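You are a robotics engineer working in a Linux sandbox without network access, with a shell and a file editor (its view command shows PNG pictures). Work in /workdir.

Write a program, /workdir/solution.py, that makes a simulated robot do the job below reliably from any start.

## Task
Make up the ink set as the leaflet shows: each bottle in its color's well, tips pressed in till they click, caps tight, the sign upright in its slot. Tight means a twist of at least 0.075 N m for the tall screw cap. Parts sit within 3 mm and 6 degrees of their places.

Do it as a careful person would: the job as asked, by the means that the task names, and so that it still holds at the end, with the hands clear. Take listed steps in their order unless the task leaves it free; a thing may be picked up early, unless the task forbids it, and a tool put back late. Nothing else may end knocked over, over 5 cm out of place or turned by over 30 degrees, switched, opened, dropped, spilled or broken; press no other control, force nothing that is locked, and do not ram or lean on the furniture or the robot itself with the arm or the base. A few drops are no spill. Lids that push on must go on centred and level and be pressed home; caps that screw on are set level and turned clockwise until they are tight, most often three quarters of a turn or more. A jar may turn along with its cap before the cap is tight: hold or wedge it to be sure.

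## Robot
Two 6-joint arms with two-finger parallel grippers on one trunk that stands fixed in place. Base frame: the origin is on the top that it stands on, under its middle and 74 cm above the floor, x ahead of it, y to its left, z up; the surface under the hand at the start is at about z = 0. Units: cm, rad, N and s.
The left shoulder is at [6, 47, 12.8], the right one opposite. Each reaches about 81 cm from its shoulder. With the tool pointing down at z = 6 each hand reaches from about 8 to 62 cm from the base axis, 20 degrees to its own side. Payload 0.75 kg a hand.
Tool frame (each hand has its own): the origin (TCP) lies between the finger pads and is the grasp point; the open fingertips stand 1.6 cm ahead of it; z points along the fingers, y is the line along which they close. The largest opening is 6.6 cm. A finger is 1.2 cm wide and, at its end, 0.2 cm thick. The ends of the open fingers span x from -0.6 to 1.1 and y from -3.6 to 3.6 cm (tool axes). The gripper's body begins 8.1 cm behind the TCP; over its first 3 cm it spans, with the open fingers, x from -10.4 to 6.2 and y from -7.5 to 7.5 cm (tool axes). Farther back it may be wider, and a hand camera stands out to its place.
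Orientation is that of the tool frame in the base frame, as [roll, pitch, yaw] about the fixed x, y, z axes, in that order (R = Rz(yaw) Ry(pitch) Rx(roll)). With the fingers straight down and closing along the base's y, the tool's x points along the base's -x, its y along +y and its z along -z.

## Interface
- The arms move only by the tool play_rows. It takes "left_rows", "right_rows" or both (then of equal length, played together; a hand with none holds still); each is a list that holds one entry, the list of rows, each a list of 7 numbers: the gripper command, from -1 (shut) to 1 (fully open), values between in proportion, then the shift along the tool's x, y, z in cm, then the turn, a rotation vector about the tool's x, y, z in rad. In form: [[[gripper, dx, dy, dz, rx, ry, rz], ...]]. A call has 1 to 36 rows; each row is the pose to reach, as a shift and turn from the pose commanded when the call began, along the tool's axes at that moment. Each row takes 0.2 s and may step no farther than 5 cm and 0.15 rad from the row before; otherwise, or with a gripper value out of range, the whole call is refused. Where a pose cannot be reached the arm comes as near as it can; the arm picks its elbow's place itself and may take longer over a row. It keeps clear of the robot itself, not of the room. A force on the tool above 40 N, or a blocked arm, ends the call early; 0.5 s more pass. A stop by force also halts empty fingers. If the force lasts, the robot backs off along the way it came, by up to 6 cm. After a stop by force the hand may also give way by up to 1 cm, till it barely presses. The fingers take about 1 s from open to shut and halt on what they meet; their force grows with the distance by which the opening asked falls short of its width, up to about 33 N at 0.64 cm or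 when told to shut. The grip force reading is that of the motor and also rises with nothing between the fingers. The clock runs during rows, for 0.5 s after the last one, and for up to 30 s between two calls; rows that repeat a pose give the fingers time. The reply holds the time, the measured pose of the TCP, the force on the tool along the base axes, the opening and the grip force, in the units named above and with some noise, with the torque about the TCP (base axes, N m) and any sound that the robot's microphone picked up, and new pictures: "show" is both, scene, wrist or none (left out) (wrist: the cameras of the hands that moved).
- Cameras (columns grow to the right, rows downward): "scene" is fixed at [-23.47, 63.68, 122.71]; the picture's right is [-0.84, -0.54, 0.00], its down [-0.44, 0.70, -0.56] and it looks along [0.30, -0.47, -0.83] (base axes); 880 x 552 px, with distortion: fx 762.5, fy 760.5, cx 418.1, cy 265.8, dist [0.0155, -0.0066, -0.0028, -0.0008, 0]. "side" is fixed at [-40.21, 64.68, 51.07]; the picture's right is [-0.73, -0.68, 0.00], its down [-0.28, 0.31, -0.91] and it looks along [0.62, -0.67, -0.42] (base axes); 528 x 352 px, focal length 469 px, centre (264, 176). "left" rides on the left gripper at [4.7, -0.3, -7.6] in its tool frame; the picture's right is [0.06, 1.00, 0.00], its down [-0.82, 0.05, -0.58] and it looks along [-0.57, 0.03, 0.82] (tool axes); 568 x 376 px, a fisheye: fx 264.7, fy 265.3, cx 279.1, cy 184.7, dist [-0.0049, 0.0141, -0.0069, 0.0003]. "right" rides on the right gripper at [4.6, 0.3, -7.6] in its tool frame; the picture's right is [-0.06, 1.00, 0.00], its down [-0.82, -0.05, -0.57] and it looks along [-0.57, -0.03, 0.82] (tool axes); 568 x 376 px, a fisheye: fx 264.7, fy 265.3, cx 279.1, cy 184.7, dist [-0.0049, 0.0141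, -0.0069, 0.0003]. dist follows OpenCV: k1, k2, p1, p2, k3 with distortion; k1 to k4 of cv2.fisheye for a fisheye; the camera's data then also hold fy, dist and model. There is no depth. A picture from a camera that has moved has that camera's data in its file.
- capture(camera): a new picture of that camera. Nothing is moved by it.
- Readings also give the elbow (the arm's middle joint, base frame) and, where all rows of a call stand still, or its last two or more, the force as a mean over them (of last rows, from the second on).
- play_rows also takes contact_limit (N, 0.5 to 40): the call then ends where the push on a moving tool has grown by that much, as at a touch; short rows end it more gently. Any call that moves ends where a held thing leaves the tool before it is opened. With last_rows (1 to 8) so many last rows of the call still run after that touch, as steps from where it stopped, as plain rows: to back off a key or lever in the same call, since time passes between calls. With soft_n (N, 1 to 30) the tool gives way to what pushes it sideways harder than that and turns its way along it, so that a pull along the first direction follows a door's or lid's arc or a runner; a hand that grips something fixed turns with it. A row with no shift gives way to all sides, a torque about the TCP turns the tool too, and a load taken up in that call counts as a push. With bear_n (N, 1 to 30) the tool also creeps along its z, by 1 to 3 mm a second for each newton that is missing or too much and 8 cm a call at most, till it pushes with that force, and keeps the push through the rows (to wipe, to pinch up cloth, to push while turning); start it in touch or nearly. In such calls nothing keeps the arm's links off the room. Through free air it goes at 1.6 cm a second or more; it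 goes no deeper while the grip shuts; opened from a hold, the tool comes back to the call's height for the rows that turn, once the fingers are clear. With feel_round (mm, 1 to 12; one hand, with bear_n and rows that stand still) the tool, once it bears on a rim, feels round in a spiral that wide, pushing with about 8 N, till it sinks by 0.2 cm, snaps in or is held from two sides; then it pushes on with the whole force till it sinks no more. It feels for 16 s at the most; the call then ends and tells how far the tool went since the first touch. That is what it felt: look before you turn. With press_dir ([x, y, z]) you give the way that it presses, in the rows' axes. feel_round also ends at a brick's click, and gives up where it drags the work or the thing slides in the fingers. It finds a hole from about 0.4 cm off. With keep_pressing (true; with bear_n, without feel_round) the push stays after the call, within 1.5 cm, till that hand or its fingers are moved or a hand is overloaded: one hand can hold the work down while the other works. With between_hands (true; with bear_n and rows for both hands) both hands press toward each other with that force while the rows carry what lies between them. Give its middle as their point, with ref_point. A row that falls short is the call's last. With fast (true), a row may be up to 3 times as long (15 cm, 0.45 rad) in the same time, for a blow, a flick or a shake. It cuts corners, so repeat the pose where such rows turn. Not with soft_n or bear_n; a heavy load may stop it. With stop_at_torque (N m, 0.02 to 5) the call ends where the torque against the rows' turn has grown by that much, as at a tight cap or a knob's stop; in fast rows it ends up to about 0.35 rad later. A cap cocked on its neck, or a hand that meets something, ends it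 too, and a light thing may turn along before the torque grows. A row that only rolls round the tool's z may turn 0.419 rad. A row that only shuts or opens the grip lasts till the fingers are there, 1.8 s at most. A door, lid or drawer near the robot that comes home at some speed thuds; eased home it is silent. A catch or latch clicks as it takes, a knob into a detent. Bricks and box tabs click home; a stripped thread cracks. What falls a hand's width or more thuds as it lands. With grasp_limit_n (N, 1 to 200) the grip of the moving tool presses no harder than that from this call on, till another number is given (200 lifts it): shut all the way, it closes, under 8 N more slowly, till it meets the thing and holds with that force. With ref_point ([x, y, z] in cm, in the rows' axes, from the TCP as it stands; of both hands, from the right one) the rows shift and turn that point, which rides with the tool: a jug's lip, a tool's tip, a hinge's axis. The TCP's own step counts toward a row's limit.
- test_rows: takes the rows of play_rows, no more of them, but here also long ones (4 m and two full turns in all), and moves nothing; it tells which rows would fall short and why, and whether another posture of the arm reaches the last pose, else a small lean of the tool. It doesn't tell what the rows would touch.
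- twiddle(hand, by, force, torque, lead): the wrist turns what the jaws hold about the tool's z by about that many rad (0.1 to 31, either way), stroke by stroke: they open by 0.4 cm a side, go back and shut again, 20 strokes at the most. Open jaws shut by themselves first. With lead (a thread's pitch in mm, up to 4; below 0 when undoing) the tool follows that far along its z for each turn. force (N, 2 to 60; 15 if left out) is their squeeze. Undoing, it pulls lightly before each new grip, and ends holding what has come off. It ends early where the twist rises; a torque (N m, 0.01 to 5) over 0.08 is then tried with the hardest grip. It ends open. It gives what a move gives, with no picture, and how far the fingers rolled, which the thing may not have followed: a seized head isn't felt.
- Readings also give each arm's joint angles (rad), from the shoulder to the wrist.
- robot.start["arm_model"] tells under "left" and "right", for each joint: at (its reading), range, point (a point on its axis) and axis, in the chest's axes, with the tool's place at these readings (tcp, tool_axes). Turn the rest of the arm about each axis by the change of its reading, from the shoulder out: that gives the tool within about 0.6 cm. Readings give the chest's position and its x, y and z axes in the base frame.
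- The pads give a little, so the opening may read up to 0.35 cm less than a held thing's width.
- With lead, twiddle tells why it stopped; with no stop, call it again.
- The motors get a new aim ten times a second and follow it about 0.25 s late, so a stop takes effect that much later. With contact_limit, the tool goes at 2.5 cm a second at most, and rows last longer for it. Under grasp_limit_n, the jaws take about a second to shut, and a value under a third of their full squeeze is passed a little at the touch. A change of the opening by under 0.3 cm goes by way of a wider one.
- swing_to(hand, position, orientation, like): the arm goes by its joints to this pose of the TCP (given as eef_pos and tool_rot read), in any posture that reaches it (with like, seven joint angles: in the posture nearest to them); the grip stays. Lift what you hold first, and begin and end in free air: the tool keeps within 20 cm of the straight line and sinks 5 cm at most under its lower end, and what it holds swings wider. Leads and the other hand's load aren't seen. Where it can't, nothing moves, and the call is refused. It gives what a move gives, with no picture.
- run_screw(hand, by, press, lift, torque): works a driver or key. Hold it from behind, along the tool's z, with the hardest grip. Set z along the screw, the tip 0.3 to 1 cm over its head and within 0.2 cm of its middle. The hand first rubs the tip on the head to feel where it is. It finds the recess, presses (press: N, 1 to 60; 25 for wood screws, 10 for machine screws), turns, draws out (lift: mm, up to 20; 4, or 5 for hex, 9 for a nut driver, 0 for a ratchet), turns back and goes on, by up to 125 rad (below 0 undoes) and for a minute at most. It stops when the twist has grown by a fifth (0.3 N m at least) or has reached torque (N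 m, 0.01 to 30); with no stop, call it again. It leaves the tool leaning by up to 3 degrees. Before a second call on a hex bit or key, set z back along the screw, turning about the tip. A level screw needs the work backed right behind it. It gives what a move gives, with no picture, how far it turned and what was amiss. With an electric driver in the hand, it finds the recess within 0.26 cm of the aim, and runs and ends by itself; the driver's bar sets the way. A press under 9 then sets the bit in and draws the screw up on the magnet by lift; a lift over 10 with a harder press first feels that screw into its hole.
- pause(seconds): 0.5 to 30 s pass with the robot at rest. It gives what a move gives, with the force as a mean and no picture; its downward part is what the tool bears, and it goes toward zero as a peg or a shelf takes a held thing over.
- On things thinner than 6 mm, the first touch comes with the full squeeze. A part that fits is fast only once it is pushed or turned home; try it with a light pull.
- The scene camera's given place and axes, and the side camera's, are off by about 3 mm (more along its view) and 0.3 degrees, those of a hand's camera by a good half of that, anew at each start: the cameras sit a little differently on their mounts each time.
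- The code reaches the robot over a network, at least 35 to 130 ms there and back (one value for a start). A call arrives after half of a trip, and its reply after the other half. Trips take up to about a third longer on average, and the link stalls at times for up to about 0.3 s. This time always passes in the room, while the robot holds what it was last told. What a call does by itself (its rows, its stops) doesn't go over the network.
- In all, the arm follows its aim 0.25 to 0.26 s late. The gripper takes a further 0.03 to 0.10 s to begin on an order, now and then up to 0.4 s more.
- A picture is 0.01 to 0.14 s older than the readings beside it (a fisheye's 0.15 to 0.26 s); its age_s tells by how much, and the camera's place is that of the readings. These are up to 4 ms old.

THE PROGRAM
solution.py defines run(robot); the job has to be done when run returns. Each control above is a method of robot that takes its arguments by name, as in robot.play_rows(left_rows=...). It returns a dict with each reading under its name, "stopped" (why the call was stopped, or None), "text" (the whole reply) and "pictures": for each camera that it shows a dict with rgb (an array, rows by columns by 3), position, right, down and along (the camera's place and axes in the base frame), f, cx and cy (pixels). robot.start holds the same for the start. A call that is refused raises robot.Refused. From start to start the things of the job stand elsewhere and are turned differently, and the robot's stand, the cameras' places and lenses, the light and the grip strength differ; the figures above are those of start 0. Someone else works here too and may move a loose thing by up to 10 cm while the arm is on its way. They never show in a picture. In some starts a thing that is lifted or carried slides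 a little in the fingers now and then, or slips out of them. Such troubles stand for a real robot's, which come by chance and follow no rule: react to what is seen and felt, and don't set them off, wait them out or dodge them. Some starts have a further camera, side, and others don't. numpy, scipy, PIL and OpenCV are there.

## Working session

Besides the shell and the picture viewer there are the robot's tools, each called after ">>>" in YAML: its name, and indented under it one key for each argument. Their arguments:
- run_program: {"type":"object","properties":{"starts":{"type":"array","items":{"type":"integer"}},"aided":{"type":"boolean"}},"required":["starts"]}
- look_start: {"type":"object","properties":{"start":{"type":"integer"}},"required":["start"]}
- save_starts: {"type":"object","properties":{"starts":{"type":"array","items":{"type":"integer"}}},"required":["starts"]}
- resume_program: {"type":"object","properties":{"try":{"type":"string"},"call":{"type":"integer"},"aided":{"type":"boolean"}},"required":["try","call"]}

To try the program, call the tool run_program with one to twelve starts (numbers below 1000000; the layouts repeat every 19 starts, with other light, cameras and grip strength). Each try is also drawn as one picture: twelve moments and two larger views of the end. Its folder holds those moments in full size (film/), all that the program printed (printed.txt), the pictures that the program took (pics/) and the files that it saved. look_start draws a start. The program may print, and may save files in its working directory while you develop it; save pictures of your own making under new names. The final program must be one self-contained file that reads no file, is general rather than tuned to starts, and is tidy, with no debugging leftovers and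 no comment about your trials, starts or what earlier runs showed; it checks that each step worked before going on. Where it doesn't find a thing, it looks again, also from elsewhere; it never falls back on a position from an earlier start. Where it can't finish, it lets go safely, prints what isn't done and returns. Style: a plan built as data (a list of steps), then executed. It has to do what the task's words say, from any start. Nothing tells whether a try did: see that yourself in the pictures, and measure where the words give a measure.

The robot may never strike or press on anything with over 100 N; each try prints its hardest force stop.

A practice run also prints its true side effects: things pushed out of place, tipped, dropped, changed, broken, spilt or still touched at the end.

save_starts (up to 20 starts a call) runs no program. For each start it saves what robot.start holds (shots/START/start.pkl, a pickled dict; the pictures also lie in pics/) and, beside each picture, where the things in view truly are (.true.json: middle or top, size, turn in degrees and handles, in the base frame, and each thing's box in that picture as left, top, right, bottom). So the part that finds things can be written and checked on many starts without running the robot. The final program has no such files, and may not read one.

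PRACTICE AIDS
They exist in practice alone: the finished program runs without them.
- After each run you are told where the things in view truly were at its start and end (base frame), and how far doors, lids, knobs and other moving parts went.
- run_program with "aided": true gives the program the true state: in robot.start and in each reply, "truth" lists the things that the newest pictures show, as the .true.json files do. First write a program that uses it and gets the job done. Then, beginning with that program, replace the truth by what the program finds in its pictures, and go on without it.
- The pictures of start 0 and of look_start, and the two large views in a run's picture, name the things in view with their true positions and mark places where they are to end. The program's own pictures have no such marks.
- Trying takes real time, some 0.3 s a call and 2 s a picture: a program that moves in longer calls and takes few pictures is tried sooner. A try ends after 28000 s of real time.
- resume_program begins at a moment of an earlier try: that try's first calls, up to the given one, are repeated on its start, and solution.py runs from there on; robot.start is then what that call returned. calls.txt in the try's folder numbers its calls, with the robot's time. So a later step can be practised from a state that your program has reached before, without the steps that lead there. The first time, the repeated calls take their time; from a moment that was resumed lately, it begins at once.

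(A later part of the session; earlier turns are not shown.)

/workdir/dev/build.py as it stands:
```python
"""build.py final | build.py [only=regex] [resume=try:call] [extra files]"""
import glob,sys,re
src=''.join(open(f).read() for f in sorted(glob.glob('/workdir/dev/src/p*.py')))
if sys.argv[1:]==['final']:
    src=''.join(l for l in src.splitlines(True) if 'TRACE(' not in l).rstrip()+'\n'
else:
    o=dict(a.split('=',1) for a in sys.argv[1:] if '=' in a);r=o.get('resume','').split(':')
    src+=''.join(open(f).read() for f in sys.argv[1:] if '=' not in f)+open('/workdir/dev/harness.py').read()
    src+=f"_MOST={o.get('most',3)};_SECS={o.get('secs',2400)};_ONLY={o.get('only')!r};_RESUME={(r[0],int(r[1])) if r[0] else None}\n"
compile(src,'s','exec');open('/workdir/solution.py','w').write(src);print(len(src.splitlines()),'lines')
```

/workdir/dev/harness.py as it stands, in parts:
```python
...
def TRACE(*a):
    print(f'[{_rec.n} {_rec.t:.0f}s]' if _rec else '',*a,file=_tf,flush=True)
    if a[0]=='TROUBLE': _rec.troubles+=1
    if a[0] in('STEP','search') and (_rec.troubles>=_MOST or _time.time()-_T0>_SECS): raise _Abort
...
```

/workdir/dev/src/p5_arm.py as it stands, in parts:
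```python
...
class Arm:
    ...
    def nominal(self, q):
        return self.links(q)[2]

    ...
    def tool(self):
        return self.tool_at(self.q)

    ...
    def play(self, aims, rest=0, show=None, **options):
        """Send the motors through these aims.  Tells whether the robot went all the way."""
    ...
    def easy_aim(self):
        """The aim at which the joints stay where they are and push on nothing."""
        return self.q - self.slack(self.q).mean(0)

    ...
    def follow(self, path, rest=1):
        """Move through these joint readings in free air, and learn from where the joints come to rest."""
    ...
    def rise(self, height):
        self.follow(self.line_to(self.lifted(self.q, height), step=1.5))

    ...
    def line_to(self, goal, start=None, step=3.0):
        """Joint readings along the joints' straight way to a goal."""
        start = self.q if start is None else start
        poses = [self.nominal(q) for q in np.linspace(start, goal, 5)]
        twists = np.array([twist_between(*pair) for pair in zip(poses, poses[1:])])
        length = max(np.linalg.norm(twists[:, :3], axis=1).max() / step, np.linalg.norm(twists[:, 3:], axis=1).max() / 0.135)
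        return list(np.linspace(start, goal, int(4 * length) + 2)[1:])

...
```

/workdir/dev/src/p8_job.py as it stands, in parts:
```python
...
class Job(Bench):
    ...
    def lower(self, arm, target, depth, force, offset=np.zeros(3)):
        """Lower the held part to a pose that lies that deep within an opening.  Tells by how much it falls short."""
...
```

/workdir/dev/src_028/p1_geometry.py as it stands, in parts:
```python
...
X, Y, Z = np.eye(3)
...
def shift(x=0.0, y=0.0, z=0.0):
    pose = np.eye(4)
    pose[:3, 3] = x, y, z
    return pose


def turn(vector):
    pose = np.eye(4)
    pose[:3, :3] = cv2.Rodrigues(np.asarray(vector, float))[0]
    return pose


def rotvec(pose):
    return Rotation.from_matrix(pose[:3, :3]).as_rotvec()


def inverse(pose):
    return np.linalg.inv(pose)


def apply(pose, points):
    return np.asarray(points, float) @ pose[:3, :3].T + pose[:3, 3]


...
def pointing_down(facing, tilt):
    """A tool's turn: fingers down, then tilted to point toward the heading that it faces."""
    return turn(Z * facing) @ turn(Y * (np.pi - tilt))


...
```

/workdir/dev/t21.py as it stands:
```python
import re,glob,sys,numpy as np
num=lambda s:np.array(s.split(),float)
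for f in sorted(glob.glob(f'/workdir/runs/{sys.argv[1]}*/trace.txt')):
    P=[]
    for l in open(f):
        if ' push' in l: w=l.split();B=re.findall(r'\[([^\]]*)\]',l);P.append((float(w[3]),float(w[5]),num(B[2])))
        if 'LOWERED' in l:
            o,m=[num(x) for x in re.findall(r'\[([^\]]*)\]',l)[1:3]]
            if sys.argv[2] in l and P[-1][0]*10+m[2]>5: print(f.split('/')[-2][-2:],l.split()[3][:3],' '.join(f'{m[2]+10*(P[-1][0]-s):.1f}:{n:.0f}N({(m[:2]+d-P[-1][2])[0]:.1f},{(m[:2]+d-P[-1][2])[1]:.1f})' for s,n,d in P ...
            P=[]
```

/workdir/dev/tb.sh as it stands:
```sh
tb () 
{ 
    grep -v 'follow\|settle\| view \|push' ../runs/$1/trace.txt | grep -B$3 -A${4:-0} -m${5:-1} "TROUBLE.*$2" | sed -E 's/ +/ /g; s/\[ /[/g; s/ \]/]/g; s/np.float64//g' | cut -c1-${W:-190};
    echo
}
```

>>> run_program:
  starts: [76,78,94,101,103,104,106,107]
  aided: true

```text
start 76: the program ran to its end; ended at 1529 s after 951 calls; force stops 0; side effects: none; picture: runs/029_start76/film.png
truly, at the start (base frame, cm): square red bottle middle [6.7, 27.1, 1.4], turned -142.0 degrees; square orange bottle middle [32.2, 17.0, 4.3], turned 25.0 degrees; square yellow bottle middle [14.8, 12.3, 4.3], turned 62.0 degrees; square green bottle middle [41.6, 13.0, 4.3], turned -118.0 degrees; square blue bottle middle [32.1, 34.8, 3.1], turned 109.0 degrees; square purple bottle middle [18.7, 5.6, 4.3], turned -162.0 degrees; rainbow sign middle [43.7, 0.0, 7.5], turned -90.0 degrees; dropper tip middle [52.4, -30.7, 0.7], turned -84.0 degrees; tall screw cap middle [27.8, -35.3, 1.2], turned 179.0 degrees; dropper tip middle [38.4, -26.9, 2.8], turned 88.0 degrees; tall screw cap middle [15.2, 0.4, 3.3], turned 111.0 degrees; dropper tip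 middle [16.3, -13.9, 2.8], turned -81.0 degrees; tall screw cap middle [17.8, -35.1, 1.2], turned 11.0 degrees; dropper tip middle [13.7, 7.8, 2.8], turned 30.0 degrees; tall screw cap middle [43.8, -14.2, 3.3], turned -12.0 degrees; dropper tip middle [41.9, -34.3, 1.6], turned -55.0 degrees
truly, at the end (base frame, cm): square red bottle middle [25.9, 7.1, 6.3], turned -180.0 degrees; square orange bottle middle [25.9, 0.1, 6.3], turned -1.0 degrees; square yellow bottle middle [25.9, -7.0, 6.3], turned 88.0 degrees; square green bottle middle [32.7, 7.1, 6.3], turned 179.0 degrees; square blue bottle middle [32.7, 0.1, 6.3], turned 88.0 degrees; square purple bottle middle [32.7, -6.9, 6.3], turned -92.0 degrees; rainbow sign middle [36.9, 0.1, 9.5], turned -90.0 degrees; dropper tip middle [32.7, -6.9, 10.3], turned -48.0 degrees; tall screw cap middle [25.9, -7.0, 10.3], turned 70.0 degrees; tall screw cap middle [32.7, 7.1, 10.3], turned 132.0 degrees; dropper tip middle [32.7, 0.1, 10.3], turned -151.0 degrees; tall screw cap middle [32.7, -6.9, 10.3], turned -142.0 degrees; dropper tip middle [32.7, 7.1, 10.3], turned 51.0 degrees; tall screw cap middle [25.9, 7.1, 10.3], turned 11.0 degrees; dropper tip middle [25.9, -7.0, 10.3], turned -12.0 degrees; tall screw cap middle [32.7, 0.1, 10.3], turned -13.0 degrees
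purple tip clicked in: the tip has not clicked
sign in its slot: the sign leans
sign in its slot: the sign leans
real 1581 cpu 136 calls 951

start 78: the program ran to its end; ended at 1595 s after 953 calls; force stops 0; side effects: none; picture: runs/029_start78/film.png
truly, at the start (base frame, cm): square red bottle middle [30.8, 22.0, 4.3], turned 106.0 degrees; square orange bottle middle [5.9, 26.2, 3.1], turned -32.0 degrees; square yellow bottle middle [19.4, 39.2, 3.1], turned 119.0 degrees; square green bottle middle [12.9, 31.6, 4.3], turned -64.0 degrees; square blue bottle middle [27.4, 36.1, 4.3], turned 91.0 degrees; square purple bottle middle [31.4, 40.7, 3.1], turned -156.0 degrees; rainbow sign middle [38.7, 5.0, 7.5], turned -90.0 degrees; dropper tip middle [36.4, -7.5, 2.8], turned 88.0 degrees; tall screw cap middle [19.5, -29.8, 1.2], turned -2.0 degrees; dropper tip middle [35.6, -28.2, 1.6], turned -105.0 degrees; tall screw cap middle [45.5, -19.6, 1.2], turned 80.0 degrees; dropper tip middle [4.0, -25.7, 0.8], turned 91.0 degrees; tall screw cap middle [35.1, -14.8, 3.3], turned -41.0 degrees; dropper tip middle [10.2, 5.6, 2.8], turned -17.0 degrees; tall screw cap middle [5.3, -18.8, 2.1], turned -75.0 degrees; dropper tip middle [13.1, -5.2, 2.8], turned -145.0 degrees
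truly, at the end (base frame, cm): square red bottle middle [21.0, 12.1, 6.3], turned 88.0 degrees; square orange bottle middle [21.0, 5.1, 6.3], turned -92.0 degrees; square yellow bottle middle [21.0, -1.9, 6.3], turned -92.0 degrees; square green bottle middle [27.8, 12.0, 6.3], turned -92.0 degrees; square blue bottle middle [27.8, 5.0, 6.3], turned -2.0 degrees; square purple bottle middle [27.8, -2.0, 6.3], turned 89.0 degrees; rainbow sign middle [32.0, 5.1, 9.5], turned -90.0 degrees; dropper tip middle [27.8, 5.1, 10.3], turned 109.0 degrees; tall screw cap middle [27.8, -2.0, 10.3], turned 111.0 degrees; tall screw cap middle [21.0, 5.1, 10.3], turned 38.0 degrees; tall screw cap middle [27.8, 12.0, 10.3], turned -65.0 degrees; dropper tip middle [27.8, 12.0, 10.3], turned 48.0 degrees; tall screw cap middle [27.8, 5.0, 10.3], turned -77.0 degrees; dropper tip middle [21.0, 12.0, 10.3], turned 169.0 degrees; tall screw cap middle [21.0, -1.9, 10.3], turned -74.0 degrees; dropper tip middle [21.0, 5.1, 10.3], turned -20.0 degrees
orange bottle in its well: the orange bottle does not go in
sign in its slot: the sign leans
real 1572 cpu 156 calls 953

start 94: the program ran to its end; ended at 1584 s after 921 calls; force stops 0; side effects: none; picture: runs/029_start94/film.png
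truly, at the start (base frame, cm): square red bottle middle [9.0, 28.6, 1.4], turned 170.0 degrees; square orange bottle middle [21.3, 36.3, 1.4], turned -99.0 degrees; square yellow bottle middle [6.9, 14.1, 1.4], turned -3.0 degrees; square green bottle middle [20.2, 18.1, 4.3], turned -30.0 degrees; square blue bottle middle [26.1, 34.6, 3.1], turned 164.0 degrees; square purple bottle middle [33.1, 23.3, 4.3], turned -54.0 degrees; rainbow sign middle [43.7, 0.0, 7.5], turned -90.0 degrees; dropper tip middle [40.3, -17.7, 2.8], turned -18.0 degrees; tall screw cap middle [50.3, -29.6, 1.2], turned 90.0 degrees; dropper tip middle [15.9, 6.6, 2.8], turned 35.0 degrees; tall screw cap middle [15.6, -33.9, 2.1], turned 42.0 degrees; dropper tip middle [32.5, -29.7, 2.8], turned -59.0 degrees; tall screw cap middle [43.5, -29.8, 3.3], turned -20.0 degrees; dropper tip middle [44.1, -20.8, 2.8], turned -115.0 degrees; tall screw cap middle [15.8, -9.9, 3.3], turned 95.0 degrees; dropper tip middle [16.5, -1.4, 2.8], turned -30.0 degrees
truly, at the end (base frame, cm): square red bottle middle [25.8, 7.4, 6.3], turned 178.0 degrees; square orange bottle middle [25.7, 0.4, 6.3], turned -2.0 degrees; square yellow bottle middle [25.7, -6.7, 6.3], turned -2.0 degrees; square green bottle middle [32.6, 7.3, 6.3], turned -92.0 degrees; square blue bottle middle [32.6, 0.3, 6.3], turned 89.0 degrees; square purple bottle middle [32.5, -6.7, 6.3], turned -92.0 degrees; rainbow sign middle [36.8, 0.3, 9.5], turned -90.0 degrees; dropper tip middle [32.6, 0.3, 10.3], turned 3.0 degrees; tall screw cap middle [32.6, 0.3, 10.3], turned -143.0 degrees; tall screw cap middle [32.5, -6.7, 10.3], turned -94.0 degrees; tall screw cap middle [25.7, 0.4, 10.3], turned 24.0 degrees;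 dropper tip middle [25.7, 0.4, 10.4], turned -94.0 degrees; tall screw cap middle [32.6, 7.3, 10.3], turned 93.0 degrees; dropper tip middle [25.8, 7.4, 10.3], turned -55.0 degrees; tall screw cap middle [25.7, -6.7, 10.3], turned -25.0 degrees; tall screw cap middle [25.8, 7.4, 10.3], turned 24.0 degrees
orange bottle in its well: the left arm was stopped on its way
orange bottle in its well: the left arm was stopped on its way
red cap tight: the cap is not as it was
real 1545 cpu 142 calls 921

start 101: the program ran to its end; ended at 1366 s after 775 calls; force stops 0; side effects: none; picture: runs/029_start101/film.png
truly, at the start (base frame, cm): square red bottle middle [40.1, 34.5, 4.3], turned 178.0 degrees; square orange bottle middle [24.4, 20.6, 4.3], turned -38.0 degrees; square yellow bottle middle [32.8, 24.3, 4.3], turned 111.0 degrees; square green bottle middle [47.4, 15.1, 4.3], turned -165.0 degrees; square blue bottle middle [23.0, 14.8, 4.3], turned 70.0 degrees; square purple bottle middle [49.2, 40.2, 3.1], turned -52.0 degrees; rainbow sign middle [48.7, 5.0, 7.5], turned -90.0 degrees; dropper tip middle [46.2, 1.0, 2.8], turned 106.0 degrees; tall screw cap middle [41.6, -14.4, 3.3], turned 100.0 degrees; dropper tip middle [24.4, -13.5, 2.8], turned -109.0 degrees; tall screw cap middle [23.3, 3.6, 3.3], turned 87.0 degrees; dropper tip middle [42.4, -26.0, 2.8], turned -105.0 degrees; tall screw cap middle [17.5, -29.7, 1.2], turned 163.0 degrees; dropper tip middle [33.6, -11.3, 2.8], turned -111.0 degrees; tall screw cap middle [48.0, -2.8, 3.3], turned -101.0 degrees; dropper tip middle [47.2, -21.8, 2.8], turned 75.0 degrees
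truly, at the end (base frame, cm): square red bottle middle [31.0, 12.0, 6.3], turned 88.0 degrees; square orange bottle middle [31.0, 5.1, 6.3], turned -91.0 degrees; square yellow bottle middle [31.0, -2.0, 6.3], turned 90.0 degrees; square green bottle middle [37.8, 12.1, 6.3], turned 178.0 degrees; square blue bottle middle [37.8, 5.1, 6.3], turned 89.0 degrees; square purple bottle middle [37.8, -1.9, 6.3], turned -91.0 degrees; rainbow sign middle [42.0, 5.1, 9.5], turned -90.0 degrees; dropper tip middle [46.2, 1.0, 2.8], turned 106.0 degrees; tall screw cap middle [37.8, -1.9, 10.3], turned 100.0 degrees; dropper tip middle [31.0, 12.0, 10.3], turned -112.0 degrees; tall screw cap middle [37.8, 12.1, 10.3], turned 153.0 degrees; dropper tip middle [37.8, -1.9, 10.3], turned -83.0 degrees; tall screw cap middle [17.5, -29.7, 1.2], turned 163.0 degrees; dropper tip middle [37.8, 12.1, 10.3], turned -114.0 degrees; dropper tip middle [31.0, 5.1, 10.3], turned 119.0 degrees; tall screw cap middle [37.8, 5.1, 10.3], turned -130.0 degrees
yellow tip clicked in: the tip cannot be gripped as it seems to lie
yellow tip clicked in: the tip cannot be gripped as it seems to lie
yellow tip clicked in: the tip cannot be gripped as it seems to lie
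yellow tip clicked in: the tip cannot be gripped as it seems to lie
yellow tip clicked in: the tip cannot be gripped as it seems to lie
yellow tip clicked in: the tip cannot be gripped as it seems to lie
yellow tip clicked in: the tip cannot be gripped as it seems to lie
yellow tip clicked in: the tip cannot be gripped as it seems to lie
Not done: yellow tip clicked in
Not done: yellow cap tight
real 1342 cpu 143 calls 775

start 103: the program ran to its end; ended at 1416 s after 866 calls; force stops 0; side effects: none; picture: runs/029_start103/film.png
truly, at the start (base frame, cm): square red bottle middle [36.4, 14.7, 4.3], turned 8.0 degrees; square orange bottle middle [31.3, 34.6, 3.1], turned 18.0 degrees; square yellow bottle middle [35.7, 27.1, 4.3], turned 73.0 degrees; square green bottle middle [43.4, 27.6, 4.3], turned -150.0 degrees; square blue bottle middle [23.7, 10.7, 4.3], turned -5.0 degrees; square purple bottle middle [47.6, 36.1, 3.1], turned 37.0 degrees; rainbow sign middle [48.7, 0.0, 7.5], turned -90.0 degrees; dropper tip middle [50.5, -6.9, 2.8], turned -164.0 degrees; tall screw cap middle [27.7, -29.3, 3.3], turned 54.0 degrees; dropper tip middle [15.6, -28.5, 1.6], turned -177.0 degrees; tall screw cap middle [39.0, -35.0, 2.1], turned -178.0 degrees; dropper tip middle [34.1, -28.0, 2.8], turned -109.0 degrees; tall screw cap middle [23.3, -25.7, 3.3], turned 6.0 degrees; dropper tip middle [24.3, -35.0, 1.6], turned 149.0 degrees; tall screw cap middle [18.9, -33.0, 2.1], turned -71.0 degrees; dropper tip middle [35.4, -23.8, 2.8], turned 131.0 degrees
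truly, at the end (base frame, cm): square red bottle middle [31.0, 7.0, 6.3], turned -2.0 degrees; square orange bottle middle [31.0, 0.0, 6.3], turned -92.0 degrees; square yellow bottle middle [31.0, -7.0, 6.3], turned 89.0 degrees; square green bottle middle [37.8, 7.0, 6.3], turned 179.0 degrees; square blue bottle middle [37.8, 0.0, 6.3], turned -91.0 degrees; square purple bottle middle [37.8, -7.0, 6.3], turned -90.0 degrees; rainbow sign middle [42.0, 0.0, 9.5], turned -90.0 degrees; tall screw cap middle [31.0, 0.0, 10.3], turned 97.0 degrees; tall screw cap middle [31.0, -7.0, 10.3], turned -158.0 degrees; tall screw cap middle [37.8, 0.0, 10.3], turned -39.0 degrees; tall screw cap middle [37.8, -7.0, 10.3], turned 154.0 degrees; tall screw cap middle [31.0, 7.0, 10.3], turned -113.0 degrees; tall screw cap middle [37.8, 7.0, 10.3], turned -28.0 degrees
red cap tight: the cap is not as it was
sign in its slot: the sign leans
sign in its slot: the sign leans
sign in its slot: the sign leans
real 1499 cpu 109 calls 866

start 104: the program ran to its end; ended at 646 s after 440 calls; force stops 0; side effects: none; picture: runs/029_start104/film.png
truly, at the start (base frame, cm): square red bottle middle [14.3, 25.5, 4.3], turned -105.0 degrees; square orange bottle middle [16.1, 19.9, 4.3], turned -122.0 degrees; square yellow bottle middle [14.7, 10.9, 4.3], turned 162.0 degrees; square green bottle middle [17.3, 2.7, 4.3], turned -6.0 degrees; square blue bottle middle [21.6, 26.7, 4.3], turned 175.0 degrees; square purple bottle middle [35.9, 34.4, 3.1], turned -178.0 degrees; rainbow sign middle [43.7, 0.0, 7.5], turned -90.0 degrees; dropper tip middle [13.9, -29.8, 2.8], turned 129.0 degrees; tall screw cap middle [17.9, -34.5, 2.1], turned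 128.0 degrees; dropper tip middle [25.8, -13.2, 2.8], turned -96.0 degrees; tall screw cap middle [29.2, -33.9, 2.1], turned 43.0 degrees; dropper tip middle [45.1, -33.9, 1.6], turned 156.0 degrees; tall screw cap middle [40.5, -36.4, 2.1], turned 23.0 degrees; dropper tip middle [15.1, -20.6, 2.8], turned -88.0 degrees; tall screw cap middle [26.0, -25.9, 3.3], turned 167.0 degrees; dropper tip middle [34.0, -36.2, 0.7], turned 2.0 degrees
truly, at the end (base frame, cm): square red bottle middle [26.0, 7.0, 6.3], turned -90.0 degrees; square orange bottle middle [26.0, 0.0, 6.3], turned -179.0 degrees; square yellow bottle middle [26.0, -7.0, 6.3], turned -180.0 degrees; square green bottle middle [32.8, 7.0, 6.3], turned 0.0 degrees; square blue bottle middle [32.8, 0.0, 6.3], turned -180.0 degrees; square purple bottle middle [32.8, -7.0, 6.3], turned 89.0 degrees; rainbow sign middle [43.4, 0.0, 7.4], turned -90.0 degrees; dropper tip middle [32.7, 0.0, 10.3], turned -95.0 degrees; tall screw cap middle [17.9, -34.5, 2.1], turned 128.0 degrees; dropper tip middle [32.8, 7.0, 10.3], turned -117.0 degrees; tall screw cap middle [29.2, -33.9, 2.1], turned 43.0 degrees; dropper tip middle [26.0, 0.0, 10.3], turned -158.0 degrees; tall screw cap middle [40.5, -36.4, 2.1], turned 23.0 degrees; dropper tip middle [26.0, 7.0, 10.3], turned -154.0 degrees; tall screw cap middle [26.0, -25.9, 3.3], turned 167.0 degrees; dropper tip middle [32.7, -7.1, 10.3], turned 82.0 degrees
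purple tip clicked in: the right arm was stopped on its way
purple tip clicked in: the right arm was stopped on its way
purple tip clicked in: the right arm was stopped on its way
purple tip clicked in: the right arm was stopped on its way
purple tip clicked in: the right arm was stopped on its way
PRESS 387 hardest press of base, trunk or arm so far 47 N
purple tip clicked in: the right arm was stopped on its way
yellow tip clicked in: the right arm was stopped on its way
yellow tip clicked in: the right arm was stopped on its way
yellow tip clicked in: the right arm was stopped on its way
yellow tip clicked in: the right arm was stopped on its way
ABORTED
real 729 cpu 97 calls 440

start 106: the program ran to its end; ended at 1518 s after 882 calls; force stops 0; side effects: none; picture: runs/029_start106/film.png
truly, at the start (base frame, cm): square red bottle middle [2.1, 21.5, 1.4], turned -108.0 degrees; square orange bottle middle [21.1, 36.4, 4.3], turned -81.0 degrees; square yellow bottle middle [12.2, 30.4, 4.3], turned 164.0 degrees; square green bottle middle [40.2, 39.8, 3.1], turned -64.0 degrees; square blue bottle middle [39.1, 18.6, 4.3], turned 144.0 degrees; square purple bottle middle [41.5, 31.6, 4.3], turned 94.0 degrees; rainbow sign middle [38.7, 5.0, 7.5], turned -90.0 degrees; dropper tip middle [7.2, -29.1, 1.6], turned 152.0 degrees; tall screw cap middle [35.3, -16.7, 3.3], turned 57.0 degrees; dropper tip middle [14.9, 12.6, 2.8], turned 1.0 degrees; tall screw cap middle [27.2, -32.5, 2.1], turned 149.0 degrees; dropper tip middle [39.9, -17.7, 2.8], turned 55.0 degrees; tall screw cap middle [6.4, -24.7, 2.1], turned -57.0 degrees; dropper tip middle [34.0, -29.3, 1.6], turned 144.0 degrees; tall screw cap middle [10.5, -18.0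, 3.3], turned -118.0 degrees; dropper tip middle [40.4, -10.0, 2.8], turned -135.0 degrees
truly, at the end (base frame, cm): square red bottle middle [21.0, 12.0, 6.3], turned 88.0 degrees; square orange bottle middle [21.0, 5.0, 6.3], turned -92.0 degrees; square yellow bottle middle [21.0, -2.0, 6.3], turned 179.0 degrees; square green bottle middle [27.8, 12.0, 6.3], turned 179.0 degrees; square blue bottle middle [27.8, 5.0, 6.3], turned 179.0 degrees; square purple bottle middle [27.8, -2.0, 6.3], turned -2.0 degrees; rainbow sign middle [32.0, 5.0, 9.5], turned -90.0 degrees; tall screw cap middle [27.8, 12.0, 10.3], turned 122.0 degrees; dropper tip middle [27.8, 12.0, 10.3], turned -69.0 degrees; tall screw cap middle [21.0, -2.0, 10.3], turned 171.0 degrees; dropper tip middle [27.8, 5.1, 10.3], turned 145.0 degrees; tall screw cap middle [27.8, 5.0, 10.3], turned 54.0 degrees; dropper tip middle [21.0, -2.0, 10.3], turned -178.0 degrees; tall screw cap middle [21.0, 12.0, 10.3], turned -75.0 degrees; dropper tip middle [21.0, 12.1, 10.3], turned -92.0 degrees; tall screw cap middle [21.0, 5.0, 10.3], turned -17.0 degrees
orange bottle in its well: the orange bottle does not go in
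sign in its slot: the sign leans
sign in its slot: the sign leans
real 1520 cpu 153 calls 882

start 107: the program ran to its end; ended at 1250 s after 806 calls; force stops 0; side effects: none; picture: runs/029_start107/film.png
truly, at the start (base frame, cm): square red bottle middle [25.2, 19.1, 4.3], turned -110.0 degrees; square orange bottle middle [22.6, -4.5, 4.3], turned -105.0 degrees; square yellow bottle middle [15.4, 27.1, 3.1], turned -106.0 degrees; square green bottle middle [39.8, 33.2, 4.3], turned 11.0 degrees; square blue bottle middle [32.1, 20.9, 4.3], turned -43.0 degrees; square purple bottle middle [48.5, 40.9, 3.1], turned -137.0 degrees; rainbow sign middle [48.7, 5.0, 7.5], turned -90.0 degrees; dropper tip middle [36.7, -29.0, 1.6], turned -45.0 degrees; tall screw cap middle [16.2, -26.6, 2.1], turned -33.0 degrees; dropper tip middle [32.8, -15.7, 2.8], turned 33.0 degrees; tall screw cap middle [50.0, -20.8, 3.3], turned -98.0 degrees; dropper tip middle [24.6, -29.7, 1.6], turned 46.0 degrees; tall screw cap middle [20.9, -25.3, 3.3], turned -99.0 degrees; dropper tip middle [37.9, -17.7, 2.8], turned 96.0 degrees; tall screw cap middle [31.0, -29.7, 2.1], turned -138.0 degrees; dropper tip middle [23.8, 4.3, 2.8], turned -5.0 degrees
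truly, at the end (base frame, cm): square red bottle middle [30.8, 12.2, 6.3], turned 179.0 degrees; square orange bottle middle [30.9, 5.2, 6.3], turned -92.0 degrees; square yellow bottle middle [30.9, -1.8, 6.3], turned 89.0 degrees; square green bottle middle [37.6, 12.2, 6.3], turned -92.0 degrees; square blue bottle middle [37.6, 5.2, 6.3], turned -90.0 degrees; square purple bottle middle [37.7, -1.8, 6.3], turned 178.0 degrees; rainbow sign middle [41.9, 5.2, 9.5], turned -90.0 degrees; dropper tip middle [37.7, -1.8, 10.3], turned -25.0 degrees; tall screw cap middle [37.7, -1.8, 10.3], turned 98.0 degrees; dropper tip middle [37.6, 5.2, 10.3], turned 101.0 degrees; tall screw cap middle [37.6, 5.2, 10.3], turned -30.0 degrees; dropper tip middle [30.9, -1.8, 10.3], turned 134.0 degrees; tall screw cap middle [30.9, 5.2, 10.3], turned 80.0 degrees; dropper tip middle [30.9, 5.2, 10.3], turned 140.0 degrees; tall screw cap middle [30.9, -1.8, 10.3], turned -116.0 degrees; dropper tip middle [37.6, 12.2, 10.3], turned -73.0 degrees
real 1371 cpu 107 calls 806
```

```bash
cd /workdir/dev; grep -v 'follow\|settle\| view \|push' ../runs/029_start104/trace.txt | grep -A60 "STEP purple tip" | grep -v 'STEP\|TROUBLE' | sed -E 's/ +/ /g; s/\[ /[/g; s/ \]/]/g; s/np.float64//g; s/hand out of reach, approached as far as the arm can//' | cut -c1-200 | head -42
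```

```text
[357 521s] PICK tip right tilt 0 cost 2.8 [-15.64 -35.58 1.6] U -> [3.41 -6.95 8.72] U
[357 521s] travel right 0 0 1.9 [0.97 -0.65 2.66 0.02 1.11 0.6]
[359 526s] confirm tip 0.57 17 [0.55 0.63 -0. 0. 0. 0.01] err? 
[360 527s] ! play_rows {'right ': "row 1 (row 1: the arm would meet the robot's body; short by 0.5 cm and 0.0 rad)"}
[363 530s] PICK tip right tilt -15 cost 3.05 [-15.58 -35.51 1.6] U -> [3.41 -6.95 8.72] U
[363 530s] travel right 0 0 0.3 [0.81 -0.42 2.55 0.13 1.24 0.39]
[365 533s] confirm tip 0.72 16 [-0.2 0.27 -0.02 0. 0. 0.] err? 
[366 534s] ! play_rows {'right ': "row 4 (row 4: the arm would meet the robot's body; short by 1.1 cm and 0.017 rad)"}
[369 538s] PICK tip right tilt 7 cost 3.24 [-15.6 -35.49 1.6] U -> [3.41 -6.95 8.72] U
[369 538s] travel right 0 0 -0.2 [1.17 -0.67 2.67 -0.13 1.12 1.65]
[371 541s] confirm tip 0.71 17 [0.09 0.16 -0.02 0. 0. 0.] err? 
[372 542s] ! play_rows {'right ': "row 1 (row 1: the arm would meet the robot's body; short by 0.9 cm and 0.0 rad)"}
[375 545s] PICK tip right tilt -22 cost 3.38 [-15.59 -35.47 1.59] U -> [3.41 -6.95 8.72] U
[375 545s] travel right 0 0 -2.0 [1.48 -0.45 2.6 -0.29 1.24 -0.72]
[377 552s] confirm tip 0.73 16 [0.38 -0.45 0.02 0. 0. 0.] err? 
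[378 552s] ! play_rows {'right ': "row 1 (row 1: the arm would meet the robot's body; short by 0.5 cm and 0.0 rad)"}
[381 556s] PICK tip right tilt 15 cost 4.14 [-15.56 -35.51 1.6] U -> [3.41 -6.95 8.72] U
[381 556s] travel right 0 0 -0.8 [1.37 -0.65 2.68 -0.27 1.16 1.9]
[383 562s] confirm tip 0.7 17 [-0.37 0.37 -0.07 0. 0. 0.] err? 
[384 563s] ! play_rows {'right ': "row 1 (row 1: the arm would meet the robot's body; short by 1.4 cm and 0.017 rad)"}
[387 566s] ! play_rows {'stopped': 'stopped in row 5 (right hand): the arm was blocked (upper arm on something outside); the commanded pose is now the measured one', 'hardest press of base, trunk or a
[387 566s] PICK tip right tilt 38 cost 4.27 [-15.59 -35.48 1.59] U -> [3.41 -6.95 8.72] U
[387 566s] travel right 0 0 -3.1 [1.64 -0.27 2.56 -0.4 1.38 2.64]
[389 569s] confirm tip 0.63 18 [0.59 -0.13 0.04 0. 0. -0.02] err? 
[390 571s] ! play_rows {'right ': "row 5 (row 5: the arm would meet the robot's body; short by 1.1 cm and 0.0 rad)"}
[393 574s] PICK tip right tilt -38 cost 3.1 [4.58 -36.3 0.74] L -> [3.41 -6.95 8.72] U
[393 574s] travel right 0 6 1.9 [-0.22 0.11 2.34 0.99 1.19 -2.39]
[395 582s] confirm tip 0.59 20 [-0.25 1.07 -0.08 -0. 0. 1.27] err[-0.1 0.2 0.3] tilt 90/90 
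[397 585s] confirm tip 0.7 20 [-0.15 -1.21 -0.23 -0. -0. 0.37] err[-0.1 -1. 0.1] tilt 90/90 
[400 588s] closed tip 1.33
[400 588s] slip [-0.63 -1.39 -1.02 0.27 -0.65 0.26]
[401 590s] travel right 6 0 1.9 [1.18 0.12 1.8 -0.62 0.81 -1.98]
[403 596s] tray [0.17 -0.21] sum [0.38 -0.08] 0.05
[403 596s] inhand tip ((0.54), '[-0.32 -0.05 -0.03 0. 0.03 0.]') 15 err[1.1 0.2 0.6] tilt 0/0 err[0.8 0.1 0.5] tilt 1/0 
[405 598s] tray [0.21 -0.09] sum [0.58 -0.17] 0.02
[405 598s] inhand tip ((0.55), '[-0.35 -0.01 0.07 0. 0.05 0.]') 15 err[0.4 0.7 1.1] tilt 2/2 err[0.2 0.6 0.9] tilt 2/2 
[413 606s] ! play_rows {'heard': 'snap'}
[413 606s] LOWERED tip [-0.03 -0.04 0.] [-5.81 -1.99 -0.06 0.92 2.57 -1.71]
[416 610s] PICK tip right tilt 0 cost 2.73 [-15.61 -35.45 1.59] U -> [-3.39 -7.03 8.72] U
[416 610s] travel right 0 0 1.9 [0.97 -0.65 2.66 0.02 1.11 0.6]
[418 616s] confirm tip 0.55 16 [-0.41 -0.24 -0.03 0. 0. 0.] err? 
[419 617s] ! play_rows {'right ': "row 2 (row 2: the arm would meet the robot's body; short by 0.8 cm and 0.0 rad)"}
```

```bash
cd /workdir/dev; python3 t21.py '029_start78' bottle;  python3 t21.py '029_start106' bottle; source tb.sh; W=175 tb 029_start106 'does not go in' 26 0 | grep -v 'tray\|LOW'; W=175 tb 029_start78 'does not go in' 26 0 | grep -v 'tray\|LOW' | head -10
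```

```text
78 gre 16.1:3N(-0.6,0.3) 11.4:2N(-0.0,0.4) 8.1:2N(-0.0,0.4) 3.3:1N(-0.0,0.4) 
78 red 14.9:0N(-0.5,0.9) 13.6:5N(-0.1,1.2) X
78 red 14.5:0N(-0.4,1.6) 11.0:2N(-0.3,1.4) 6.7:0N(0.1,1.3) 2.8:1N(-0.1,1.1) 
78 blu 13.7:0N(0.5,0.2) 10.3:0N(0.1,0.8) 6.8:1N(0.5,0.2) 3.1:2N(-0.2,0.8) 
78 ora 14.4:0N(0.1,0.9) 13.7:5N(-0.0,1.4) X
78 ora 14.7:0N(-0.5,1.6) 14.2:4N(-0.4,1.0) X
78 ora 16.1:1N(1.3,-1.5) 14.9:6N(1.3,-1.2) X
78 ora 14.7:1N(-1.0,1.1) 14.0:6N(-0.3,0.4) X
78 ora 14.8:2N(0.6,1.7) 13.5:5N(0.3,0.6) X
78 ora 14.5:0N(0.0,-1.8) 14.1:4N(0.1,-1.7) X
78 ora 14.1:0N(-0.0,1.0) 13.4:5N(-0.0,0.3) X
78 ora 15.5:1N(-0.4,2.1) 14.4:5N(-0.4,0.9) X
78 ora 14.7:0N(0.1,-0.9) 13.9:4N(0.5,-0.5) 6.5:0N(-0.2,0.4) 2.8:0N(0.1,0.0) 
78 pur 15.0:0N(0.3,1.4) 12.5:2N(0.9,0.7) 8.9:3N(0.5,0.8) 4.6:2N(-0.2,0.8) 
78 yel 15.0:0N(-0.2,1.4) 13.9:2N(0.4,0.1) 13.3:6N(0.1,-0.2) X
78 yel 14.3:0N(-0.3,1.4) 13.2:3N(0.1,0.5) 9.5:3N(-0.2,0.8) 5.5:3N(-0.3,0.7) 
06 gre 13.1:0N(-0.9,1.1) 10.2:2N(-0.7,0.9) 5.9:2N(-0.9,1.2) 2.0:2N(-0.7,1.2) 
06 red 14.8:0N(-1.7,1.2) 11.1:0N(-1.5,0.7) 7.8:2N(-1.6,0.0) 3.4:2N(-1.6,0.8) 
06 blu 14.6:0N(-0.4,1.3) 11.8:0N(-0.1,1.2) 8.5:2N(-0.2,1.3) 3.9:1N(-0.3,1.2) 
06 ora 14.8:0N(-0.4,1.0) 14.6:5N(-0.4,0.9) X
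06 ora 15.7:0N(-0.6,2.0) 15.0:5N(-0.1,1.4) X
06 ora 14.0:0N(0.1,-0.5) 13.9:4N(0.1,-0.5) X
06 ora 14.6:0N(-0.5,0.7) 13.7:4N(-0.1,0.5) X
06 ora 14.9:1N(0.2,1.6) 13.9:5N(0.4,0.9) X
06 ora 14.4:0N(0.8,-1.4) 14.0:5N(1.1,-1.2) X
06 ora 14.4:0N(-0.6,0.9) 13.6:4N(-0.1,0.3) X
06 ora 16.5:2N(-0.4,1.3) 14.2:4N(-0.6,1.5) X
06 ora 14.0:0N(-0.4,0.2) 10.9:1N(-0.1,-0.2) 6.4:0N(-0.3,0.4) 3.3:2N(-0.1,0.3) 
06 pur 16.3:2N(0.3,1.0) 11.3:1N(-0.8,0.1) 8.1:2N(-0.6,0.2) 4.3:3N(-0.6,0.2) 
06 yel 13.2:1N(-0.2,0.5) 9.7:2N(-0.1,0.3) 5.1:1N(-0.3,0.7) 0.8:1N(-0.4,0.8) 
[166 391s] travel left 0 0 1.9 [0.55 -0.5 2.43 0.08 1.23 0.67]
[168 395s] confirm orange bottle 0.73 15 [-0.48 0.24 -0.01 0. 0. 1.87] err[-0.7 0. 0.2] tilt 0/0 
[170 398s] confirm orange bottle 0.69 20 [0.35 -0.29 0.06 0. 0. 0.63] err[-0.3 -0.3 0.2] tilt 0/0 
[173 402s] closed orange bottle 2.7
[173 402s] slip [0.06 -0.5 0.23 0.02 0.32 -0.39]
[174 403s] travel left 0 3 1.9 [1.19 0.32 1.46 0.08 1.38 -0.33]
[176 408s] inhand orange bottle ((0.62), '[-0.18 0.11 0.16 0.03 -0.18 -0.]') 18 err[0.2 -0.3 1.1] tilt 0/0 err[0.4 -0.4 0.9] tilt 0/0 
[178 410s] inhand orange bottle ((0.66), '[-0.27 0.09 0.12 0.01 -0.21 -0.]') 18 err[0.6 -0.5 0.7] tilt 1/1 err[0.7 -0.6 0.6] tilt 1/1 
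[187 420s] inhand orange bottle ((0.66), '[-0.15 0.08 -0.03 0.02 -0.17 -0.]') 18 err[0.7 -0.2 1.1] tilt 1/1 err[0.8 -0.2 1.1] tilt 2/1 
[195 428s] inhand orange bottle ((0.67), '[-0.24 0.08 0.08 0.01 -0.2 -0.]') 18 err[0.6 -0.1 0.5] tilt 1/1 err[0.7 -0.2 0.5] tilt 2/1 
[204 437s] inhand orange bottle ((0.64), '[-0.17 0.03 -0.06 0. -0.16 -0.01]') 18 err[0.2 -0.6 0.5] tilt 1/1 err[0.2 -0.6 0.6] tilt 1/1 
[213 446s] inhand orange bottle ((0.65), '[-0.22 0.07 0.07 0.01 -0.21 -0.]') 18 err[-0.2 0.4 0.3] tilt 1/1 err[-0.1 0.3 0.2] tilt 2/1 
[222 455s] inhand orange bottle ((0.66), '[-0.19 0.06 0.1 0.01 -0.18 -0.]') 18 err[0.6 -0.3 0.7] tilt 1/1 err[0.6 -0.4 0.6] tilt 1/1 
[230 463s] TROUBLE the orange bottle does not go in

[165 393s] travel left 0 0 1.9 [1.62 -0.3 2.33 -0.1 1.27 -0.54]
[167 397s] confirm orange bottle 0.53 14 [0.04 0.11 0. 0. 0. -0.46] err[-0.2 -0.3 0.2] tilt 0/0 
[169 400s] confirm orange bottle 0.53 20 [0.12 0.01 0.07 0. 0. -0.86] err[-0.1 -0.3 0.2] tilt 0/0 
[173 405s] closed orange bottle 2.7
[173 405s] slip [-0.45 1.11 -1.23 0.08 -0.05 0.76]
[174 406s] travel left 0 0 1.9 [1.17 0.38 1.39 0.09 1.47 1.03]
[176 412s] inhand orange bottle ((0.67), '[-0.36 0.04 -0.42 0.01 -0.21 -0.]') 17 err[0.1 -0.5 0.2] tilt 0/0 err[0.4 -0.5 0.6] tilt 0/0 
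[178 414s] inhand orange bottle ((0.73), '[-0.74 0.02 0.64 0.01 -0.33 0.]') 17 err[0.1 -0.4 0.5] tilt 2/2 err[0.6 -0.3 -0.3] tilt 2/2 
[186 422s] inhand orange bottle ((0.72), '[-0.41 0.02 -0.38 0. -0.23 -0.]') 17 err[-0.3 0.5 0.5] tilt 1/2 err[0. 0.5 0.8] tilt 2/2 
[198 433s] inhand orange bottle ((0.7), '[-0.4 0.01 -0.43 -0.01 -0.25 -0.]') 17 err[0.3 -0.4 0.8] tilt 1/1 err[0.6 -0.4 1.2] tilt 1/1 
```

```bash
cd /workdir/dev; grep STEP ../runs/029_start106/trace.txt | head -8 | cut -c1-60; cat > x_feel.py <<'EOF'


def _insert(self, arm, target, force, close_enough):
    for k,(offset,bear,wide) in enumerate([((0.2,0,0),4,4),((0,0.2,0),4,4),((-0.15,-0.15,0),4,4),((0.15,-0.15,0),2,4),((-0.15,0.15,0),2,6),((0,-0.2,0),6,6),((-0.2,0,0),6,3)]):
        short=self.lower(arm, target, arm.part.kind.depth, 2.5, np.array(offset))
        if short>close_enough:
            q0=arm.q;t0=arm.reply['t'];p0=apply(arm.tool,arm.held[:3,3])
            arm.play([arm.aim],rest=2,bear_n=bear,feel_round=wide,press_dir=(-Z@arm.tool[:3,:3]).tolist())
            TRACE('FEEL',offset,bear,wide,round(short,2),'dt',round(arm.reply['t']-t0,1),(apply(arm.tool,arm.held[:3,3])-p0)*10,(arm.q-q0)*1000,arm.reply['text'][:700] if k==0 else '')
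            arm.aim=arm.easy_aim()
        arm.rise(3)
    raise _Abort
Job.insert=_insert
EOF
python3 build.py resume=029_start106:166 only=orange.bottle x_feel.py
```

```text
[0 0s] STEP tray found cpu 0
[3 7s] STEP table surveyed cpu 1
[63 242s] STEP green bottle in its well cpu 104
[93 290s] STEP red bottle in its well cpu 106
[141 359s] STEP blue bottle in its well cpu 109
[166 391s] STEP orange bottle in its well cpu 110
[249 488s] STEP orange bottle in its well cpu 114
[294 540s] STEP purple bottle in its well cpu 117
1890 lines
```

>>> resume_program:
  try: "029_start106"
  call: 166
  aided: true

```text
start 106: the program ran to its end; ended at 556 s after 94 calls; force stops 0; side effects: inks orange is still touched; picture: runs/030_start106/film.png
truly, at the start (base frame, cm): square red bottle middle [2.1, 21.5, 1.4], turned -108.0 degrees; square orange bottle middle [21.1, 36.4, 4.3], turned -81.0 degrees; square yellow bottle middle [12.2, 30.4, 4.3], turned 164.0 degrees; square green bottle middle [40.2, 39.8, 3.1], turned -64.0 degrees; square blue bottle middle [39.1, 18.6, 4.3], turned 144.0 degrees; square purple bottle middle [41.5, 31.6, 4.3], turned 94.0 degrees; rainbow sign middle [38.7, 5.0, 7.5], turned -90.0 degrees; dropper tip middle [7.2, -29.1, 1.6], turned 152.0 degrees; tall screw cap middle [35.3, -16.7, 3.3], turned 57.0 degrees; dropper tip middle [14.9, 12.6, 2.8], turned 1.0 degrees; tall screw cap middle [27.2, -32.5, 2.1], turned 149.0 degrees; dropper tip middle [39.9, -17.7, 2.8], turned 55.0 degrees; tall screw cap middle [6.4, -24.7, 2.1], turned -57.0 degrees; dropper tip middle [34.0, -29.3, 1.6], turned 144.0 degrees; tall screw cap middle [10.5, -18.0, 3.3], turned -118.0 degrees; dropper tip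 middle [40.4, -10.0, 2.8], turned -135.0 degrees
truly, at the end (base frame, cm): square red bottle middle [20.3, 12.4, 6.3], turned 89.0 degrees; square orange bottle middle [20.1, 5.6, 9.0], turned 179.0 degrees; square yellow bottle middle [12.2, 30.2, 4.3], turned 164.0 degrees; square green bottle middle [27.1, 12.3, 6.3], turned 179.0 degrees; square blue bottle middle [27.0, 5.3, 6.3], turned 179.0 degrees; square purple bottle middle [41.5, 31.4, 4.3], turned 94.0 degrees; rainbow sign middle [38.4, 4.8, 7.4], turned -90.0 degrees; dropper tip middle [7.2, -29.1, 1.6], turned 152.0 degrees; tall screw cap middle [35.3, -16.9, 3.3], turned 57.0 degrees; dropper tip middle [14.9, 12.4, 2.8], turned 1.0 degrees; tall screw cap middle [27.2, -32.5, 2.1], turned 149.0 degrees; dropper tip middle [39.9, -17.9, 2.8], turned 55.0 degrees; tall screw cap middle [6.4, -24.7, 2.1], turned -57.0 degrees; dropper tip middle [34.0, -29.3, 1.6], turned 144.0 degrees; tall screw cap middle [10.5, -18.2, 3.3], turned -118.0 degrees; dropper tip middle [40.4, -10.2, 2.8], turned -135.0 degrees
ABORTED
real 155 cpu 5 calls 260
```

```bash
cd /workdir/dev; grep 'FEEL\|  ! \| tray ' ../runs/030_start106/trace.txt | sed -E 's/ +/ /g; s/\[ /[/g; s/ \]/]/g' | cut -c1-330
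```

```text
[178 410s] tray [0.15 -0.12] sum [0.2 -0.15] 0.07
[180 412s] tray [-0.22 -0.06] sum [-0.02 -0.21] 0.03
[192 424s] tray [-0.04 0.12] sum [-0.06 -0.09] 0.03
[199 450s] ! play_rows {'the left tool went since the first touch': [-0.07, -0.01, -0.02]}
[199 450s] FEEL (0, 0.2, 0) 4 4 1.83 dt 19.7 [1.01 -3.67 -17.77] [4.59 10.17 47.44 -7.92 -88.13 11.57] 
[202 453s] tray [-5.26 2.51] sum [-5.33 2.39] -0.27
[211 466s] ! play_rows {'stopped': 'stopped in row 3 (left hand): it sank and bears again, or is held from two sides; the commanded pose is now the measured one', 'the left tool went since the first touch': [-0.03, -0.05, -1.24]}
[211 466s] FEEL (-0.15, -0.15, 0) 4 4 1.39 dt 4.0 [0.32 -0.17 -12.8] [8.47 27.11 3.24 -17.97 -15.47 6.19] 
[214 469s] tray [-0.45 0.41] sum [-5.79 2.78] -0.42
[223 483s] ! play_rows {'stopped': 'stopped in row 3 (left hand): it sank and bears again, or is held from two sides; the commanded pose is now the measured one', 'the left tool went since the first touch': [-0.02, -0.03, -0.59]}
[223 483s] FEEL (0.15, -0.15, 0) 2 4 1.4 dt 6.4 [-0.53 0.09 -12.7] [0.98 15.79 20.37 0.31 -34.25 -1.86] 
[226 486s] tray [-0.09 0.03] sum [-5.88 2.81] -0.4
[233 498s] ! play_rows {'stopped': 'stopped in row 3 (left hand): it sank and bears again, or is held from two sides; the commanded pose is now the measured one', 'the left tool went since the first touch': [-0.01, 0.03, -1.26]}
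[233 498s] FEEL (-0.15, 0.15, 0) 2 6 1.42 dt 5.2 [0.69 -2.06 -13.55] [0.38 7.77 36.63 -0.49 -65.55 -1.84] 
[236 501s] tray [0.01 -0.08] sum [-5.86 2.74] -0.35
[248 531s] ! play_rows {'the left tool went since the first touch': [-0.29, 0.36, -0.02]}
[248 531s] FEEL (0, -0.2, 0) 6 6 1.4 dt 19.3 [-2.62 2.85 -13.67] [5.84 -21.39 82.73 -4.69 -97.93 -6.29] 
[251 535s] tray [-2.52 -0.71] sum [-8.4 1.95] -0.91
[259 554s] ! play_rows {'stopped': 'stopped in row 3 (left hand): it sank and bears again, or is held from two sides; the commanded pose is now the measured one', 'the left tool went since the first touch': [0.14, 0.21, -1.46]}
[259 554s] FEEL (-0.2, 0, 0) 6 3 1.55 dt 12.5 [1.96 0.08 -14.63] [-3.35 -7.79 64.97 -1.63 -94.77 -10.98] 
```

```bash
cd /workdir/dev; cat > x_self.py <<'EOF'


def run(robot):
    job=Job(robot);arm=job.arms[1];out=[]
    for bearing in (0.2,1.0,1.7):
        arm.follow(arm.line_to(np.array([bearing,-0.3,2.0,0,1.4,0])))
        for roll in np.arange(-3,4)*np.pi/4:
            for radial,side in ((0,0),(0.35,0),(-0.35,0),(-0.7,0),(0,0.5),(0,-0.5)):
                for z in ((2.5,8) if radial==0==side else (2.5,)):
                    radii=np.arange(30,7,-0.7)
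                    poses=[shift(*arm.shoulder[:2],z)@turn(Z*bearing)@shift(r)@turn(X*side)@pointing_down(0,radial)@turn(Z*roll) for r in radii]
                    moves=[inverse(arm.nominal(arm.aim))@p for p in poses]
                    try: r=robot.test_rows(right_rows=[[np.r_[0,m[:3,3],rotvec(m)].tolist() for m in moves]])
                    except robot.Refused as e: r={'text':'REFUSED '+str(e)}
                    out.append((bearing,roll,radial,side,z,radii,poses,r))
    import pickle;pickle.dump(out,open('self.pkl','wb'));print(str(out[18][-1])[:900])
EOF
python3 build.py x_self.py
```

```text
1893 lines
```

>>> run_program:
  starts: [104]
  aided: true

```text
start 104: the program ran to its end; ended at 22 s after 150 calls; force stops 0; side effects: none; picture: runs/031_start104/film.png
truly, at the start (base frame, cm): square red bottle middle [14.3, 25.5, 4.3], turned -105.0 degrees; square orange bottle middle [16.1, 19.9, 4.3], turned -122.0 degrees; square yellow bottle middle [14.7, 10.9, 4.3], turned 162.0 degrees; square green bottle middle [17.3, 2.7, 4.3], turned -6.0 degrees; square blue bottle middle [21.6, 26.7, 4.3], turned 175.0 degrees; square purple bottle middle [35.9, 34.4, 3.1], turned -178.0 degrees; rainbow sign middle [43.7, 0.0, 7.5], turned -90.0 degrees; dropper tip middle [13.9, -29.8, 2.8], turned 129.0 degrees; tall screw cap middle [17.9, -34.5, 2.1], turned 128.0 degrees; dropper tip middle [25.8, -13.2, 2.8], turned -96.0 degrees; tall screw cap middle [29.2, -33.9, 2.1], turned 43.0 degrees; dropper tip middle [45.1, -33.9, 1.6], turned 156.0 degrees; tall screw cap middle [40.5, -36.4, 2.1], turned 23.0 degrees; dropper tip middle [15.1, -20.6, 2.8], turned -88.0 degrees; tall screw cap middle [26.0, -25.9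, 3.3], turned 167.0 degrees; dropper tip middle [34.0, -36.2, 0.7], turned 2.0 degrees
truly, at the end (base frame, cm): square red bottle middle [14.3, 25.5, 4.3], turned -105.0 degrees; square orange bottle middle [16.1, 19.9, 4.3], turned -122.0 degrees; square yellow bottle middle [14.7, 10.9, 4.3], turned 162.0 degrees; square green bottle middle [17.3, 2.7, 4.3], turned -6.0 degrees; square blue bottle middle [21.6, 26.7, 4.3], turned 175.0 degrees; square purple bottle middle [35.9, 34.4, 3.1], turned -178.0 degrees; rainbow sign middle [43.7, 0.0, 7.5], turned -90.0 degrees; dropper tip middle [13.9, -29.8, 2.8], turned 129.0 degrees; tall screw cap middle [17.9, -34.5, 2.1], turned 128.0 degrees; dropper tip middle [25.8, -13.2, 2.8], turned -96.0 degrees; tall screw cap middle [29.2, -33.9, 2.1], turned 43.0 degrees; dropper tip middle [45.1, -33.9, 1.6], turned 156.0 degrees; tall screw cap middle [40.5, -36.4, 2.1], turned 23.0 degrees; dropper tip middle [15.1, -20.6, 2.8], turned -88.0 degrees; tall screw cap middle [26.0, -25.9, 3.3], turned 167.0 degrees; dropper tip middle [34.0, -36.2, 0.7], turned 2.0 degrees
{'stopped': None, 'text': "right hand would fall short: row 23, 24, 25, 26, 27, 28, 29, 30, 31, 32, 33 (row 23: the arm would meet the robot's body; short by 0.4 cm and 0.0 rad; no clear posture reaches the last pose from here)", 'right hand would fall short': "row 23, 24, 25, 26, 27, 28, 29, 30, 31, 32, 33 (row 23: the arm would meet the robot's body; short by 0.4 cm and 0.0 rad; no clear posture reaches the last pose from here)", 'truth': [{'name': 'square red bottle', 'centre': [14.3, 25.5, 4.3], 'size': [2.8, 2.8, 6.2], 'yaw': -105.0, 'tilt': 0, 'foot_top_z': [1.2, 7.4]}, {'name': 'square orange bottle', 'centre': [16.1, 19.9, 4.3], 'size':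 [2.8, 2.8, 6.2], 'yaw': -122.0, 'tilt': 0, 'foot_top_z': [1.2, 7.4]}, {'name': 'square yellow bottle', 'centre': [14.7, 10.9, 4.3], 'size': [2.8, 2.8, 6.2], 'yaw': 162.0, 'tilt': 0, 'foot_top_z': [1.2, 7.4]}, {'name': 'square green bottle', 'centr
real 41 cpu 2 calls 150
```

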